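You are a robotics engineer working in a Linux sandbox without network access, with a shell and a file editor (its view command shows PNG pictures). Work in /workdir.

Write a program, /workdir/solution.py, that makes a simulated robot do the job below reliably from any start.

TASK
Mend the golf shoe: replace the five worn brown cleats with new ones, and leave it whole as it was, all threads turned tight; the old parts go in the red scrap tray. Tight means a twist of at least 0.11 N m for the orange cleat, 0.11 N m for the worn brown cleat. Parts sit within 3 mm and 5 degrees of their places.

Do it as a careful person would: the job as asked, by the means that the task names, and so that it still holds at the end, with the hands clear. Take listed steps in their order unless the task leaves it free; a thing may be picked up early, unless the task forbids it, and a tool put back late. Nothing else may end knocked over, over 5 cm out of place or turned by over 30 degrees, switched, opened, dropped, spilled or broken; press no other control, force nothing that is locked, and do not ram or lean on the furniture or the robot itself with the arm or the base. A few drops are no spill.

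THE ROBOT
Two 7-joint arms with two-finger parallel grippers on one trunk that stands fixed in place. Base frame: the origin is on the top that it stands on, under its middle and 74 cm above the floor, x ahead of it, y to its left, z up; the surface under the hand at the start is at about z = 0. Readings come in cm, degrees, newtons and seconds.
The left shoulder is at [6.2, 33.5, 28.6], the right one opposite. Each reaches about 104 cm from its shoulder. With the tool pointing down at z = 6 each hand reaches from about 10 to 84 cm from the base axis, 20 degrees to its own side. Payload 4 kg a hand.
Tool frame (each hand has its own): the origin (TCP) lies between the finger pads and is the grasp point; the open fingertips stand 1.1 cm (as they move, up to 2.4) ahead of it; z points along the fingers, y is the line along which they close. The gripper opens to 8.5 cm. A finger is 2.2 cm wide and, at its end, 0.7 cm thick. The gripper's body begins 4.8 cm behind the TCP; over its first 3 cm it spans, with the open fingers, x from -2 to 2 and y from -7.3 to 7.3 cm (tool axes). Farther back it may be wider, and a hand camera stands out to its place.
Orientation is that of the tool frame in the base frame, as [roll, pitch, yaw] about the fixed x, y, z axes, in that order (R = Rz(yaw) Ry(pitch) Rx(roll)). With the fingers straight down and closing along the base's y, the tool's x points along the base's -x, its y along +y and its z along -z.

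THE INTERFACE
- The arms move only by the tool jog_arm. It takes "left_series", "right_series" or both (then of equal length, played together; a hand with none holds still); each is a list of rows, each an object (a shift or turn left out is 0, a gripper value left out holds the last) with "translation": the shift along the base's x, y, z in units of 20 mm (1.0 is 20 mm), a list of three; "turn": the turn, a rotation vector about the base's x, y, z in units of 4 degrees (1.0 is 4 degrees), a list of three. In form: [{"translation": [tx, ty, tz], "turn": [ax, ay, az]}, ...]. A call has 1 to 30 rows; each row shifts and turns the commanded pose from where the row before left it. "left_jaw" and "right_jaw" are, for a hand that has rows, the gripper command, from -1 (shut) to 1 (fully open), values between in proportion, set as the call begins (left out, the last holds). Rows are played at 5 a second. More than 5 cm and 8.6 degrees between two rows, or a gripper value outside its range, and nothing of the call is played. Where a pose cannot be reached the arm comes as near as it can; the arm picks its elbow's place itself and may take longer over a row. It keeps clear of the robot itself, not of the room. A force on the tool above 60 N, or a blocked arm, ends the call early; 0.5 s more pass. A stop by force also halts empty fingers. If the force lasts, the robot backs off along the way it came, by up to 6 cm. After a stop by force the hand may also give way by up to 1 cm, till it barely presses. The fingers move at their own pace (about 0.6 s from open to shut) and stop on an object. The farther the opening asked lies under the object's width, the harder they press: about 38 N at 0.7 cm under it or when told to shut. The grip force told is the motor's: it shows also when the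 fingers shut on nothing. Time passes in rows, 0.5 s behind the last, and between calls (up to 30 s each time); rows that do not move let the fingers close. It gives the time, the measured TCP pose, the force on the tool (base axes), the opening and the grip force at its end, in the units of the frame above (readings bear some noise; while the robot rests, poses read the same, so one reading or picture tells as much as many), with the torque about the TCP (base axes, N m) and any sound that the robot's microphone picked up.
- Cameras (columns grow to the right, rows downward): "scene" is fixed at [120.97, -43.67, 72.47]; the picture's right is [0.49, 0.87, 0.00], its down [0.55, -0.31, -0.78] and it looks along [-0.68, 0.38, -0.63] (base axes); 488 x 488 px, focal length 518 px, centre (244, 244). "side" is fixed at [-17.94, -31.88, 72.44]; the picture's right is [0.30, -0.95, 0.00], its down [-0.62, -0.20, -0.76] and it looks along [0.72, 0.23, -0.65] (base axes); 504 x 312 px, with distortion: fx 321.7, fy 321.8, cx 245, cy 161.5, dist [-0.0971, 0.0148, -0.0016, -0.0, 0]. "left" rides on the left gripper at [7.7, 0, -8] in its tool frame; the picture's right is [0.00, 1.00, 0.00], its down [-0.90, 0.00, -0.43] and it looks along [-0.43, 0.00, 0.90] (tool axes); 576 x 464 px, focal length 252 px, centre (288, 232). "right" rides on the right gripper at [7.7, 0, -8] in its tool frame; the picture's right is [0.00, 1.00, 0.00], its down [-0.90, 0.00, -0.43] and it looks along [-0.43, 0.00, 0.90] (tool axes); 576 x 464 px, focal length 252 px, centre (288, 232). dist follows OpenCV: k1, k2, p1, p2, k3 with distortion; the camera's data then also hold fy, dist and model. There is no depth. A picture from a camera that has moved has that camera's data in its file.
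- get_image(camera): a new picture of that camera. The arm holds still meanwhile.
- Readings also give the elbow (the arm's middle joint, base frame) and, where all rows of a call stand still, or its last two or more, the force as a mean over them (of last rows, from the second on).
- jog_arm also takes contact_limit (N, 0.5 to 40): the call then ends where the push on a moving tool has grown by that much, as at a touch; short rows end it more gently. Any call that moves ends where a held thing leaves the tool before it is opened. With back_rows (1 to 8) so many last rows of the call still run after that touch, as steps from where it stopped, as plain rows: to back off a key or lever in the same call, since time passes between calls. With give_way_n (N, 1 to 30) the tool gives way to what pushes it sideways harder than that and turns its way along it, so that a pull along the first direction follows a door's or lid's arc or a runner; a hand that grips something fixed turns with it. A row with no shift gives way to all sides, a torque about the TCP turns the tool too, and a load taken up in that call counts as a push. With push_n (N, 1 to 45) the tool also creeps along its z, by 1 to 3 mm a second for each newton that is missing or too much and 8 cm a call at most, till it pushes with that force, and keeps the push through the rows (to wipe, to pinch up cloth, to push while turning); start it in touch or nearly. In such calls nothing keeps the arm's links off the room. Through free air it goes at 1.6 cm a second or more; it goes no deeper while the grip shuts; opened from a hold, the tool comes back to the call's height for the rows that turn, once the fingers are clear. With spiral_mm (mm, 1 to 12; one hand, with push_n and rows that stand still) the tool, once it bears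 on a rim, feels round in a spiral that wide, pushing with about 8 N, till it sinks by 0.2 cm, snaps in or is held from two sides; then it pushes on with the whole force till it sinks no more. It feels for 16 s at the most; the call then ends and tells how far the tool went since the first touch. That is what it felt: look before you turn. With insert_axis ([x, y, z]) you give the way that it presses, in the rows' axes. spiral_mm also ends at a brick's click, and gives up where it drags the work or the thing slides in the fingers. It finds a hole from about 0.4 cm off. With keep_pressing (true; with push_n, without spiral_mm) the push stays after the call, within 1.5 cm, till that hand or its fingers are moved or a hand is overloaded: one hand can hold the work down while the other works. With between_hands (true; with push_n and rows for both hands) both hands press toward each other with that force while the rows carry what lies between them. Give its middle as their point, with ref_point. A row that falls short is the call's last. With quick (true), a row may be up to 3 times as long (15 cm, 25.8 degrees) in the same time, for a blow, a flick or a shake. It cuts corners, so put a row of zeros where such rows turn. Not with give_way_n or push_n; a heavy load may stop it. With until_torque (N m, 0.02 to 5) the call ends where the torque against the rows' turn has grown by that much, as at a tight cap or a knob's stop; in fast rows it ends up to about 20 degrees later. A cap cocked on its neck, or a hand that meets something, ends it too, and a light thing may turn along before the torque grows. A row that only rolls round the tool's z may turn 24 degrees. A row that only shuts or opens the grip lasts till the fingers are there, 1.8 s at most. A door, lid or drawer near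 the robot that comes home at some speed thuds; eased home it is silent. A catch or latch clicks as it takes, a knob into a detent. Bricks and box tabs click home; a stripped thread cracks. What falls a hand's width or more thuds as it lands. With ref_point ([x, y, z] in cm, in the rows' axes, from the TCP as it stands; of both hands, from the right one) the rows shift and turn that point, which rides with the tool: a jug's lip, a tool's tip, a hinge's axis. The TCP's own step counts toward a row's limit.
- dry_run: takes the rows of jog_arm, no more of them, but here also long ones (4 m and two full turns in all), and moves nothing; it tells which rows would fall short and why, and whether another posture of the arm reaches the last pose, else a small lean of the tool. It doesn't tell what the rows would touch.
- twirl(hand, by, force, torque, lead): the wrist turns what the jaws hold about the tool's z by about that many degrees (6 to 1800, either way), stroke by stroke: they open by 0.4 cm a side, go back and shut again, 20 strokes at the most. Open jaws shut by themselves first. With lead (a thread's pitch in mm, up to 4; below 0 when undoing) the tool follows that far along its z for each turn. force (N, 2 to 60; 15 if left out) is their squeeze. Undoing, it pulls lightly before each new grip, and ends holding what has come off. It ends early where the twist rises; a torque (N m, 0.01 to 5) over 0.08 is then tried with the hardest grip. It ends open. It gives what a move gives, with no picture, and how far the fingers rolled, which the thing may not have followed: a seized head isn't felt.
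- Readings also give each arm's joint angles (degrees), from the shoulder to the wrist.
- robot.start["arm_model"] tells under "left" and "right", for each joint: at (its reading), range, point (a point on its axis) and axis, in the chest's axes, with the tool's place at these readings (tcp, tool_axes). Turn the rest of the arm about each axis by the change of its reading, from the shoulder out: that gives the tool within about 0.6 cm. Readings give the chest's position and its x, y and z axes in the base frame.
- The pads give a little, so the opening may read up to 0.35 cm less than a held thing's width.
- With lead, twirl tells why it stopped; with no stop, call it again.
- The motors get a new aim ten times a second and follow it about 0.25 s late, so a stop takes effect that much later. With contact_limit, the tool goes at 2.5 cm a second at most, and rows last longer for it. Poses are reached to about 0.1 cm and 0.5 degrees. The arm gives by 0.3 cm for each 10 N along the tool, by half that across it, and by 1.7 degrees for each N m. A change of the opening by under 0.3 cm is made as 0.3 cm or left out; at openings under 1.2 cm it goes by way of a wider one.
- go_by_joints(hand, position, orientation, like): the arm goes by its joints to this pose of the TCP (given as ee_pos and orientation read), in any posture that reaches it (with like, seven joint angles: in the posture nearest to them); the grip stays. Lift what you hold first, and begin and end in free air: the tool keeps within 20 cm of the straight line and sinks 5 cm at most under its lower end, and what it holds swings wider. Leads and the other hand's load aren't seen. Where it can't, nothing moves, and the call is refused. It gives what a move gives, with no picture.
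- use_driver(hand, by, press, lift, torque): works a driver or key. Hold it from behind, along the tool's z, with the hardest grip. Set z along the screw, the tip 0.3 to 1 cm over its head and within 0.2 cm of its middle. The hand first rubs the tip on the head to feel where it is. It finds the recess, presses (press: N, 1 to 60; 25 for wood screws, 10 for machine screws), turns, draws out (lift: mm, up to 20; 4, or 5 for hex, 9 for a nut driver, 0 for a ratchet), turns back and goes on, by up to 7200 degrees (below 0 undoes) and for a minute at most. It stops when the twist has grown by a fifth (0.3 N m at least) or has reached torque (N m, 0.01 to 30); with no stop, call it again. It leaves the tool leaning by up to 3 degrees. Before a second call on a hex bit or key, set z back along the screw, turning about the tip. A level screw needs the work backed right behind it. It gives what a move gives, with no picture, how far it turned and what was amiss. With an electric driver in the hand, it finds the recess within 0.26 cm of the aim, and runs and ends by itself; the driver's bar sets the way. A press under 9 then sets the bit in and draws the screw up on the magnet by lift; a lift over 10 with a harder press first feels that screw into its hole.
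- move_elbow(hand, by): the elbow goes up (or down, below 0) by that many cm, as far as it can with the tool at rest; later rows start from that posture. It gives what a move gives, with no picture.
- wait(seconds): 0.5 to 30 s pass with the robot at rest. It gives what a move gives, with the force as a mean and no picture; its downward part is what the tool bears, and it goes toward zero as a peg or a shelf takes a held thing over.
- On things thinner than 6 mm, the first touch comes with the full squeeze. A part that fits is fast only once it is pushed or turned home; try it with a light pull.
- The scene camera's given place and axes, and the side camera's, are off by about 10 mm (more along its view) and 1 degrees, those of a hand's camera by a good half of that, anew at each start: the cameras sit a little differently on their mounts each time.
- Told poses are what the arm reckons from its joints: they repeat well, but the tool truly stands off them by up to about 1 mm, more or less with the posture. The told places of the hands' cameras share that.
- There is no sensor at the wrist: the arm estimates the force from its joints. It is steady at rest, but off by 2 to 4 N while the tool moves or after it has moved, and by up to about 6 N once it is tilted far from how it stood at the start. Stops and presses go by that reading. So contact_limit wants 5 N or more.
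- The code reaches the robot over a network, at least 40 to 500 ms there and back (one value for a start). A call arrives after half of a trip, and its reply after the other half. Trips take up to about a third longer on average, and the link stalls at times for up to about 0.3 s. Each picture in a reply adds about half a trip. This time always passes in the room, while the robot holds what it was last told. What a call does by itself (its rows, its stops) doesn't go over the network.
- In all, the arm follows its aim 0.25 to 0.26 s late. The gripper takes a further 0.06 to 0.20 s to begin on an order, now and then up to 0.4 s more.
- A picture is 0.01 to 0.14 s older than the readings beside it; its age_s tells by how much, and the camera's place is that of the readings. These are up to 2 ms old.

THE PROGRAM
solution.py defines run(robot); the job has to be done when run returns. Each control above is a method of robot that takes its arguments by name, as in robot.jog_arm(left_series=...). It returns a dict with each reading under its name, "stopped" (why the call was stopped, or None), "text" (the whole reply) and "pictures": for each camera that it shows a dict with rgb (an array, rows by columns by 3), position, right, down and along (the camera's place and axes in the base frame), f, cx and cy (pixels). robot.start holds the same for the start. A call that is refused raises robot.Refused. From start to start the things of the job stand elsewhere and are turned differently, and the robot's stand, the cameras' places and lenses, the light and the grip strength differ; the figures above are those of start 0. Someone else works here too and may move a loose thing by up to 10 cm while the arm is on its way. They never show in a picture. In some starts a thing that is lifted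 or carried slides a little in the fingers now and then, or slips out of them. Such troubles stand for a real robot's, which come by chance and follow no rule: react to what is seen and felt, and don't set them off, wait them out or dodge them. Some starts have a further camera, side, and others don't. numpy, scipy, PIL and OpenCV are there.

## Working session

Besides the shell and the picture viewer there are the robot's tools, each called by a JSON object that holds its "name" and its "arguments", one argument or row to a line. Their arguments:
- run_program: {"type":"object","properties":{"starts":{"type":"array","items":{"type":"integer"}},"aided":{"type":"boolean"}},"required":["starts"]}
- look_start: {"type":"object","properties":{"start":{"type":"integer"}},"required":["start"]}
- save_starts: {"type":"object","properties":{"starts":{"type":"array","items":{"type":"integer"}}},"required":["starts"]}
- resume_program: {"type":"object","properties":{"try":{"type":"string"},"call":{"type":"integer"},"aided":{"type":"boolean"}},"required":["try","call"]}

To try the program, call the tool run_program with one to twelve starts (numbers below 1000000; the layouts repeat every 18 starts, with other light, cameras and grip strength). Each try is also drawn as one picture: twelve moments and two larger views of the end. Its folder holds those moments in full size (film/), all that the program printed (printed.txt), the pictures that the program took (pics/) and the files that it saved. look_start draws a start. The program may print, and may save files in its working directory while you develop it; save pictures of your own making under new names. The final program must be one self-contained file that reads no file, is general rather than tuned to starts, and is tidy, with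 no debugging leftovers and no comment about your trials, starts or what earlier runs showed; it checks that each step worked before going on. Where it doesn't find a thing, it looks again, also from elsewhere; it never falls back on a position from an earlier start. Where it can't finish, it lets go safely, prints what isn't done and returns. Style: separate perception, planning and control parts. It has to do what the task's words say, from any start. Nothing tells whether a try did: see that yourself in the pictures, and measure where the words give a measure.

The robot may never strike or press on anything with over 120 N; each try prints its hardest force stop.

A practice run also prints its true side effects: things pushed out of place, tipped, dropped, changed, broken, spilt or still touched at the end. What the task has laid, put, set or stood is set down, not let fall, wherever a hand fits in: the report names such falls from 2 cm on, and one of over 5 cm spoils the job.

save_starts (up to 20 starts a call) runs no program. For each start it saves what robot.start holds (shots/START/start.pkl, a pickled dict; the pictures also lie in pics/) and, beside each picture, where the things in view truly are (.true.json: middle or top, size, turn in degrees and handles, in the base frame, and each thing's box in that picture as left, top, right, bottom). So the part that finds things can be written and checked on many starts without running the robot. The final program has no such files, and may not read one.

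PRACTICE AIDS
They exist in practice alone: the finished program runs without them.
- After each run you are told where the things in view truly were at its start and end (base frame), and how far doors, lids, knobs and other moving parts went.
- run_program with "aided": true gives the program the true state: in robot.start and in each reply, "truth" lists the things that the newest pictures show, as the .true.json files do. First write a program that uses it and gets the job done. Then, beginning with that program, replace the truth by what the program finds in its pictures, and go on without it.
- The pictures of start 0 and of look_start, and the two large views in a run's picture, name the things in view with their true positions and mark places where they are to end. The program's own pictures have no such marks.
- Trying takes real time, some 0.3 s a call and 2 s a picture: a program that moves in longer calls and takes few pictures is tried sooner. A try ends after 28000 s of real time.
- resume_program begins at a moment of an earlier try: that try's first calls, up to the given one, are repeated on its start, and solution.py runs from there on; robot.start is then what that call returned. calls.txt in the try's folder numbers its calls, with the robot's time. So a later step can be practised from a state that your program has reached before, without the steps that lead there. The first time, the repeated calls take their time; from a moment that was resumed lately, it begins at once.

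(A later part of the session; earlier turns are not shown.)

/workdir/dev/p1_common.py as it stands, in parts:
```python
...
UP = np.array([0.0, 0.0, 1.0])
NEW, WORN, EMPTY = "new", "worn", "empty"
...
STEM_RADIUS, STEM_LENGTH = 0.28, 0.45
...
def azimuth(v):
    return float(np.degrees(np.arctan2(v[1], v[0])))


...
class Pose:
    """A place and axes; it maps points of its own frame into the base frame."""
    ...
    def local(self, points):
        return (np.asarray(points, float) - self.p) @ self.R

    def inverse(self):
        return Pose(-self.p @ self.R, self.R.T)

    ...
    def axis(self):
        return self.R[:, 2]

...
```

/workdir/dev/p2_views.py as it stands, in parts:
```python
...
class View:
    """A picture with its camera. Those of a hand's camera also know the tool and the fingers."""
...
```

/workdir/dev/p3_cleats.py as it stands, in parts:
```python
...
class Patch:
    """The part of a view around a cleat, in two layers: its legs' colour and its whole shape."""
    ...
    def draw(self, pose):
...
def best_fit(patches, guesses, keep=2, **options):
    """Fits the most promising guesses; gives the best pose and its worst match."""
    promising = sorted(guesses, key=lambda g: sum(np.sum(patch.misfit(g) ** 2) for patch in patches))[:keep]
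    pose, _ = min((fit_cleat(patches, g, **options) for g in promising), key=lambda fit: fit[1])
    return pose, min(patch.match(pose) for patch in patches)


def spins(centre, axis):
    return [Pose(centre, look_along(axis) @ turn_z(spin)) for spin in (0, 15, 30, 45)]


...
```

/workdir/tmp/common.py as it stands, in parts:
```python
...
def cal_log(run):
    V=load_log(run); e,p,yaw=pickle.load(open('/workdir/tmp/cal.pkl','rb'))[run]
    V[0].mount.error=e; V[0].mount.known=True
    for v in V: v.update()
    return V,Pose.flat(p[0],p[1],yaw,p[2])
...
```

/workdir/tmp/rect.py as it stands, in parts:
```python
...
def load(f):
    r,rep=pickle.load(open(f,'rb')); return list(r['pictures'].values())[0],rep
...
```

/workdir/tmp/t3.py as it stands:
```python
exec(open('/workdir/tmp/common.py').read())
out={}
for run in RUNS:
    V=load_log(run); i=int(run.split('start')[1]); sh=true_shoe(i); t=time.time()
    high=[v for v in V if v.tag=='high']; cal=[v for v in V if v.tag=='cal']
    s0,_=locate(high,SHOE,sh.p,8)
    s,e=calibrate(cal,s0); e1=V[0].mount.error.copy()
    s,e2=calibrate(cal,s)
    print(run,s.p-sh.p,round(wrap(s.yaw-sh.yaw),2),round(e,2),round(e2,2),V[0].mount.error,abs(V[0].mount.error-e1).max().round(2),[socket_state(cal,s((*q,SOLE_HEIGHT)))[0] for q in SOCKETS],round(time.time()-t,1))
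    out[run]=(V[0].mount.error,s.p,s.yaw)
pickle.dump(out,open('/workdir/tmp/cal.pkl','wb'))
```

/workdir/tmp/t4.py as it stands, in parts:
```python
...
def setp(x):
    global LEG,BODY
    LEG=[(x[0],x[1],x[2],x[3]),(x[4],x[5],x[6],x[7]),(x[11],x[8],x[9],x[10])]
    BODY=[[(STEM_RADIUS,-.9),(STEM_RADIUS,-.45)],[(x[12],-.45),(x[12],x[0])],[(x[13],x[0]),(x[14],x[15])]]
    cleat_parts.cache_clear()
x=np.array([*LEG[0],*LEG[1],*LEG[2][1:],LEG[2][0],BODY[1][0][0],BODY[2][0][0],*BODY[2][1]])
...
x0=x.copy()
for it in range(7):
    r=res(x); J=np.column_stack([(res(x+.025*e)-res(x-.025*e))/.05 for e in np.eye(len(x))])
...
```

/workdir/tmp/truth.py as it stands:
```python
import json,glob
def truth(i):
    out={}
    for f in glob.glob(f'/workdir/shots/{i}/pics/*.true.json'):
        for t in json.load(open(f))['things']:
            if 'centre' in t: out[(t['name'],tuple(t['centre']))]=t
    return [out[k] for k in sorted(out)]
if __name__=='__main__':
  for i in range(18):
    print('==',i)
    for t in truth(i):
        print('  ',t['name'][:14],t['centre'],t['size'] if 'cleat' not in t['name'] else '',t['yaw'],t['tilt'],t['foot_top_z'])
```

View /workdir/tmp/a.png

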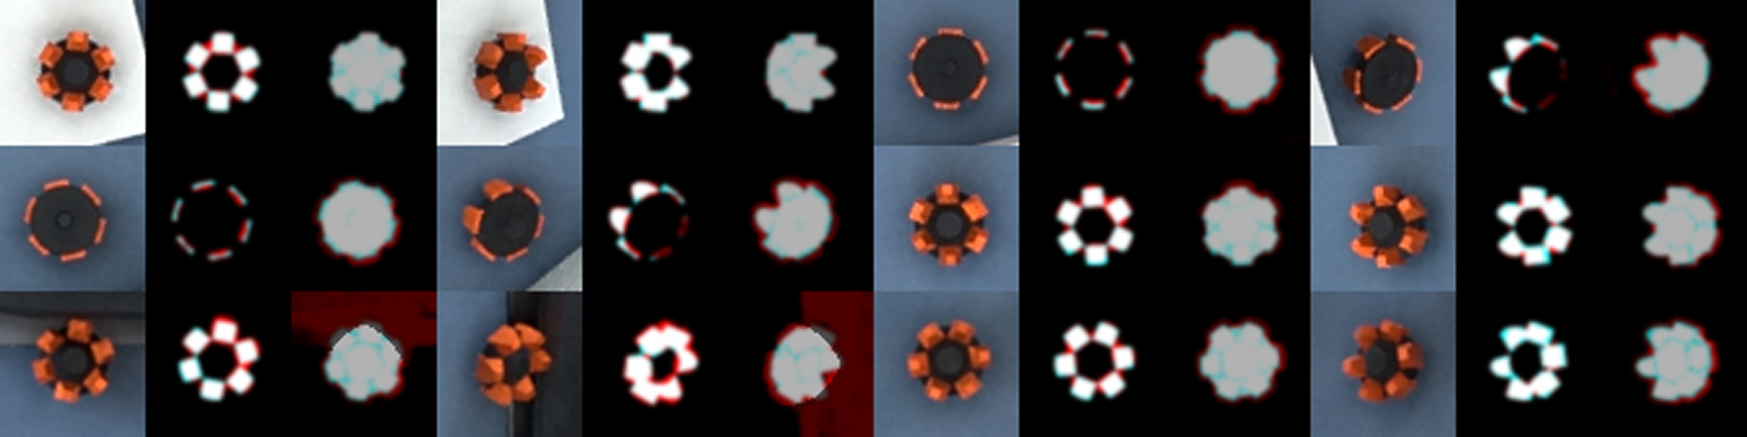

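```bash
cd /workdir && python3 - <<'E'
t=open('tmp/t4.py').read()
t=t.replace("(x[11],x[8],x[9],x[10])","(0.45,x[8],x[9],x[10])").replace("[(STEM_RADIUS,-.9),(STEM_RADIUS,-.45)],[(x[12],-.45)","[(STEM_RADIUS,-.9),(STEM_RADIUS,-.4)],[(x[12],round(x[0]-.07,2))").replace("range(7)","range(4)")
open('tmp/t4.py','w').write(t)
E
export OMP_NUM_THREADS=1; python3 tmp/t4.py | tail -5; python3 tmp/t3.py | cut -c1-50; grep -n "^LEG\|^BODY" dev/p1_common.py
cat > tmp/t5.py <<'E'
exec(open('/workdir/tmp/common.py').read())
V,sh=cal_log('011_start0'); m=V[0].mount
for f in ['005_start0/c3','005_start0/c4','005_start0/c5','005_start0/c6','005_start0/c7','005_start0/tw0','005_start0/tw2','007_start0/c7','007_start0/tw','010_start0/tw','003_start0/c3','003_start0/c4','003_start0/c5','003_start0/c6','003_start0/c7']:
    r,rep=pickle.load(open(f'/workdir/runs/{f}.pkl','rb'))
    T=Pose(np.array(rep['right_ee_pos']),Rotation.from_euler('xyz',rep['right_orientation'],degrees=True).as_matrix())
    v=View(r['pictures']['right'],m,T,rep['right_finger_gap']); v.free[:]=1
    c=T((0,0,1.9)); P=Patch(v,c,NEW); P.weights[...,1]=0
    pose,mt=best_fit([P],spins(c,-T.axis),1,leeway=(1,.1,1,3,30),axes=T.R); L=T.inverse()@pose
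    tr=min(((T.local(t['centre']+UP*.22),t['tilt']) for t in r.get('truth',[]) if 'centre' in t),key=lambda a:np.linalg.norm(a[0]),default=None)
    d,s=P.draw(pose)[...,0],P.layers[...,0]
    print(f,rep['right_finger_gap'],L.p,'theta',round(azimuth((-L.axis[2],L.axis[0])),1),'roll',round(np.degrees(L.axis[1]),1),round(2*(d*s).sum()/(d*d+s*s).sum(),2),tr)
E
python3 tmp/t5.py
```

```text
3 3281 [-0.29  0.64  1.18  0.34  0.19  0.64  1.18  0.28  0.8   1.2   0.08  0.45  1.09  0.75  0.53  0.26]
table 38 [ 0.   -0.03  0.03  2.03  0.97] [0.11 0.05 0.09 1.11 0.01] [0.3  0.13 0.22 5.3  0.98]
flip 8 [-0.05 -0.07 -0.08  3.99  0.85] [0.15 0.02 0.07 1.83 0.02] [0.2  0.09 0.15 5.82 0.87]
solenew 18 [-0.    0.01 -0.01  1.74  0.98] [0.01 0.01 0.02 1.19 0.01] [0.03 0.04 0.07 4.98 0.99]
soleworn 18 [-0.   -0.    0.02  2.18  0.99] [0.01 0.01 0.02 1.31 0.  ] [0.02 0.02 0.05 4.45 1.  ]
011_start0 [0.08 0.05 0.  ] -0.1 0.13 0.17 [ 0.43 
011_start17 [-0.11  0.01  0.05] -0.08 0.24 0.29 [ 
011_start10 [ 0.08 -0.08  0.07] -0.06 0.28 0.34 [-
012_start28 [-0.01 -0.02  0.02] 0.16 0.19 0.18 [-0
012_start4 [ 0.05 -0.06 -0.05] -0.2 0.26 0.25 [-0.
012_start32 [-0.13 -0.06  0.01] 0.13 0.49 0.51 [ 0
012_start38 [0.1  0.06 0.05] -0.18 0.26 0.25 [ 0.1
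012_start47 [ 0.01 -0.07  0.05] 0.02 0.17 0.18 [-0
012_start55 [ 0.03 -0.01  0.03] 0.05 0.23 0.28 [ 0
29:LEG = [(-0.29, 0.64, 1.18, 0.34), (0.19, 0.64, 1.18, 0.28), (0.45, 0.8, 1.2, 0.08)]
31:BODY = [[(STEM_RADIUS, -0.9), (STEM_RADIUS, -0.4)], [(1.09, -0.36), (1.09, -0.29)], [(0.75, -0.29), (0.53, 0.26)]]
005_start0/c3 2.44 [-0.2   0.04  2.16] theta 4.5 roll 0.1 0.98 (array([-0.  , -0.04,  1.86]), 0)
005_start0/c4 2.44 [-0.24  0.03  2.18] theta 3.2 roll 0.1 0.98 (array([-0.01, -0.04,  1.87]), 0)
005_start0/c5 2.44 [-0.12  0.05  1.97] theta 1.5 roll 0.2 0.98 (array([ 0.02, -0.02,  1.91]), 0)
005_start0/c6 2.44 [-0.2   0.01  2.14] theta 3.2 roll -0.2 0.98 (array([ 0.08, -0.09,  1.87]), 1)
005_start0/c7 2.44 [-0.13  0.04  2.02] theta 3.8 roll -0.1 0.98 (array([ 0.  , -0.04,  1.92]), 0)
005_start0/tw0 3.6 [ 0.07 -0.05  1.86] theta 0.7 roll 0.1 0.99 (array([-0.05,  0.04,  1.95]), 0)
005_start0/tw2 3.57 [ 0.11 -0.04  1.84] theta 1.2 roll -0.4 0.99 (array([-0.  ,  0.04,  1.96]), 0)
007_start0/c7 2.44 [-0.36  0.03  1.99] theta 1.7 roll 0.6 0.97 (array([-0.25, -0.04,  1.89]), 0)
007_start0/tw 3.68 [0.1  0.04 1.86] theta 0.9 roll 0.3 0.99 (array([-0.04,  0.04,  1.87]), 0)
010_start0/tw 0.0 [-1.3  -0.08  3.55] theta 38.3 roll 0.5 0.0 (array([-2.01,  0.2 ,  9.69]), 0)
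003_start0/c3 0.0 [-0.77 -0.05  2.87] theta 33.6 roll -0.4 0.0 (array([-5.79, -0.9 ,  1.78]), 0)
003_start0/c4 0.0 [-1.26 -0.05  3.47] theta 29.8 roll -0.7 0.0 (array([-8.82,  2.82,  7.03]), 0)
003_start0/c5 0.0 [-2.1  -0.03  4.54] theta 48.2 roll -1.2 0.0 (array([4.68, 2.79, 5.02]), 0)
003_start0/c6 0.0 [-2.5  -0.05  4.98] theta 38.3 roll -0.2 0.0 (array([4.69, 2.83, 3.14]), 0)
003_start0/c7 0.0 [-2.53 -0.06  5.05] theta 33.0 roll 0.4 0.0 (array([4.73, 2.86, 1.92]), 0)
```

```bash
cd /workdir && export OMP_NUM_THREADS=1; sed -i 's/; v.free\[:\]=1//; s/,.010_start0\/tw.*c7.\]:/]:/; s/P.weights\[...,1\]=0/P.weights[...,1]*=float(sys.argv[1])/' tmp/t5.py; sed -i 's/^for f in/ims=[]\nfor f in/' tmp/t5.py; echo "    ims+=show_fit([P],pose)
montage(ims,9,3)" >> tmp/t5.py; python3 tmp/t5.py 0;  python3 tmp/t5.py 1
```

```text
005_start0/c3 2.44 [-0.05  0.06  1.97] theta 2.3 roll 1.0 0.97 (array([-0.  , -0.04,  1.86]), 0)
005_start0/c4 2.44 [-0.16  0.04  2.09] theta 1.8 roll 0.7 0.98 (array([-0.01, -0.04,  1.87]), 0)
005_start0/c5 2.44 [-0.19  0.04  2.06] theta 3.8 roll -0.5 0.98 (array([ 0.02, -0.02,  1.91]), 0)
005_start0/c6 2.44 [-0.05  0.02  1.95] theta 1.6 roll -0.4 0.98 (array([ 0.08, -0.09,  1.87]), 1)
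005_start0/c7 2.44 [-0.1   0.05  1.99] theta 3.2 roll 0.0 0.98 (array([ 0.  , -0.04,  1.92]), 0)
005_start0/tw0 3.6 [ 0.07 -0.05  1.86] theta 0.7 roll 0.1 0.99 (array([-0.05,  0.04,  1.95]), 0)
005_start0/tw2 3.57 [ 0.11 -0.04  1.84] theta 1.2 roll -0.4 0.99 (array([-0.  ,  0.04,  1.96]), 0)
007_start0/c7 2.44 [-0.45  0.02  2.09] theta 3.5 roll -0.1 0.97 (array([-0.25, -0.04,  1.89]), 0)
007_start0/tw 3.68 [0.1  0.04 1.86] theta 0.9 roll 0.3 0.99 (array([-0.04,  0.04,  1.87]), 0)
005_start0/c3 2.44 [0.02 0.06 1.9 ] theta 1.6 roll 0.4 0.97 (array([-0.  , -0.04,  1.86]), 0)
005_start0/c4 2.44 [-0.17  0.04  2.11] theta 1.3 roll 0.2 0.98 (array([-0.01, -0.04,  1.87]), 0)
005_start0/c5 2.44 [-0.15  0.05  2.  ] theta 2.0 roll 0.1 0.98 (array([ 0.02, -0.02,  1.91]), 0)
005_start0/c6 2.44 [0.01 0.03 1.89] theta 1.1 roll 0.0 0.97 (array([ 0.08, -0.09,  1.87]), 1)
005_start0/c7 2.44 [0.03 0.04 1.83] theta 1.6 roll -0.1 0.97 (array([ 0.  , -0.04,  1.92]), 0)
005_start0/tw0 3.6 [ 0.1  -0.05  1.82] theta -0.2 roll 0.2 0.99 (array([-0.05,  0.04,  1.95]), 0)
005_start0/tw2 3.57 [ 0.11 -0.03  1.83] theta 1.1 roll -0.2 0.99 (array([-0.  ,  0.04,  1.96]), 0)
007_start0/c7 2.44 [-0.08  0.05  1.66] theta 0.2 roll 0.2 0.97 (array([-0.25, -0.04,  1.89]), 0)
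007_start0/tw 3.68 [0.1  0.04 1.86] theta 0.8 roll 0.1 0.99 (array([-0.04,  0.04,  1.87]), 0)
```

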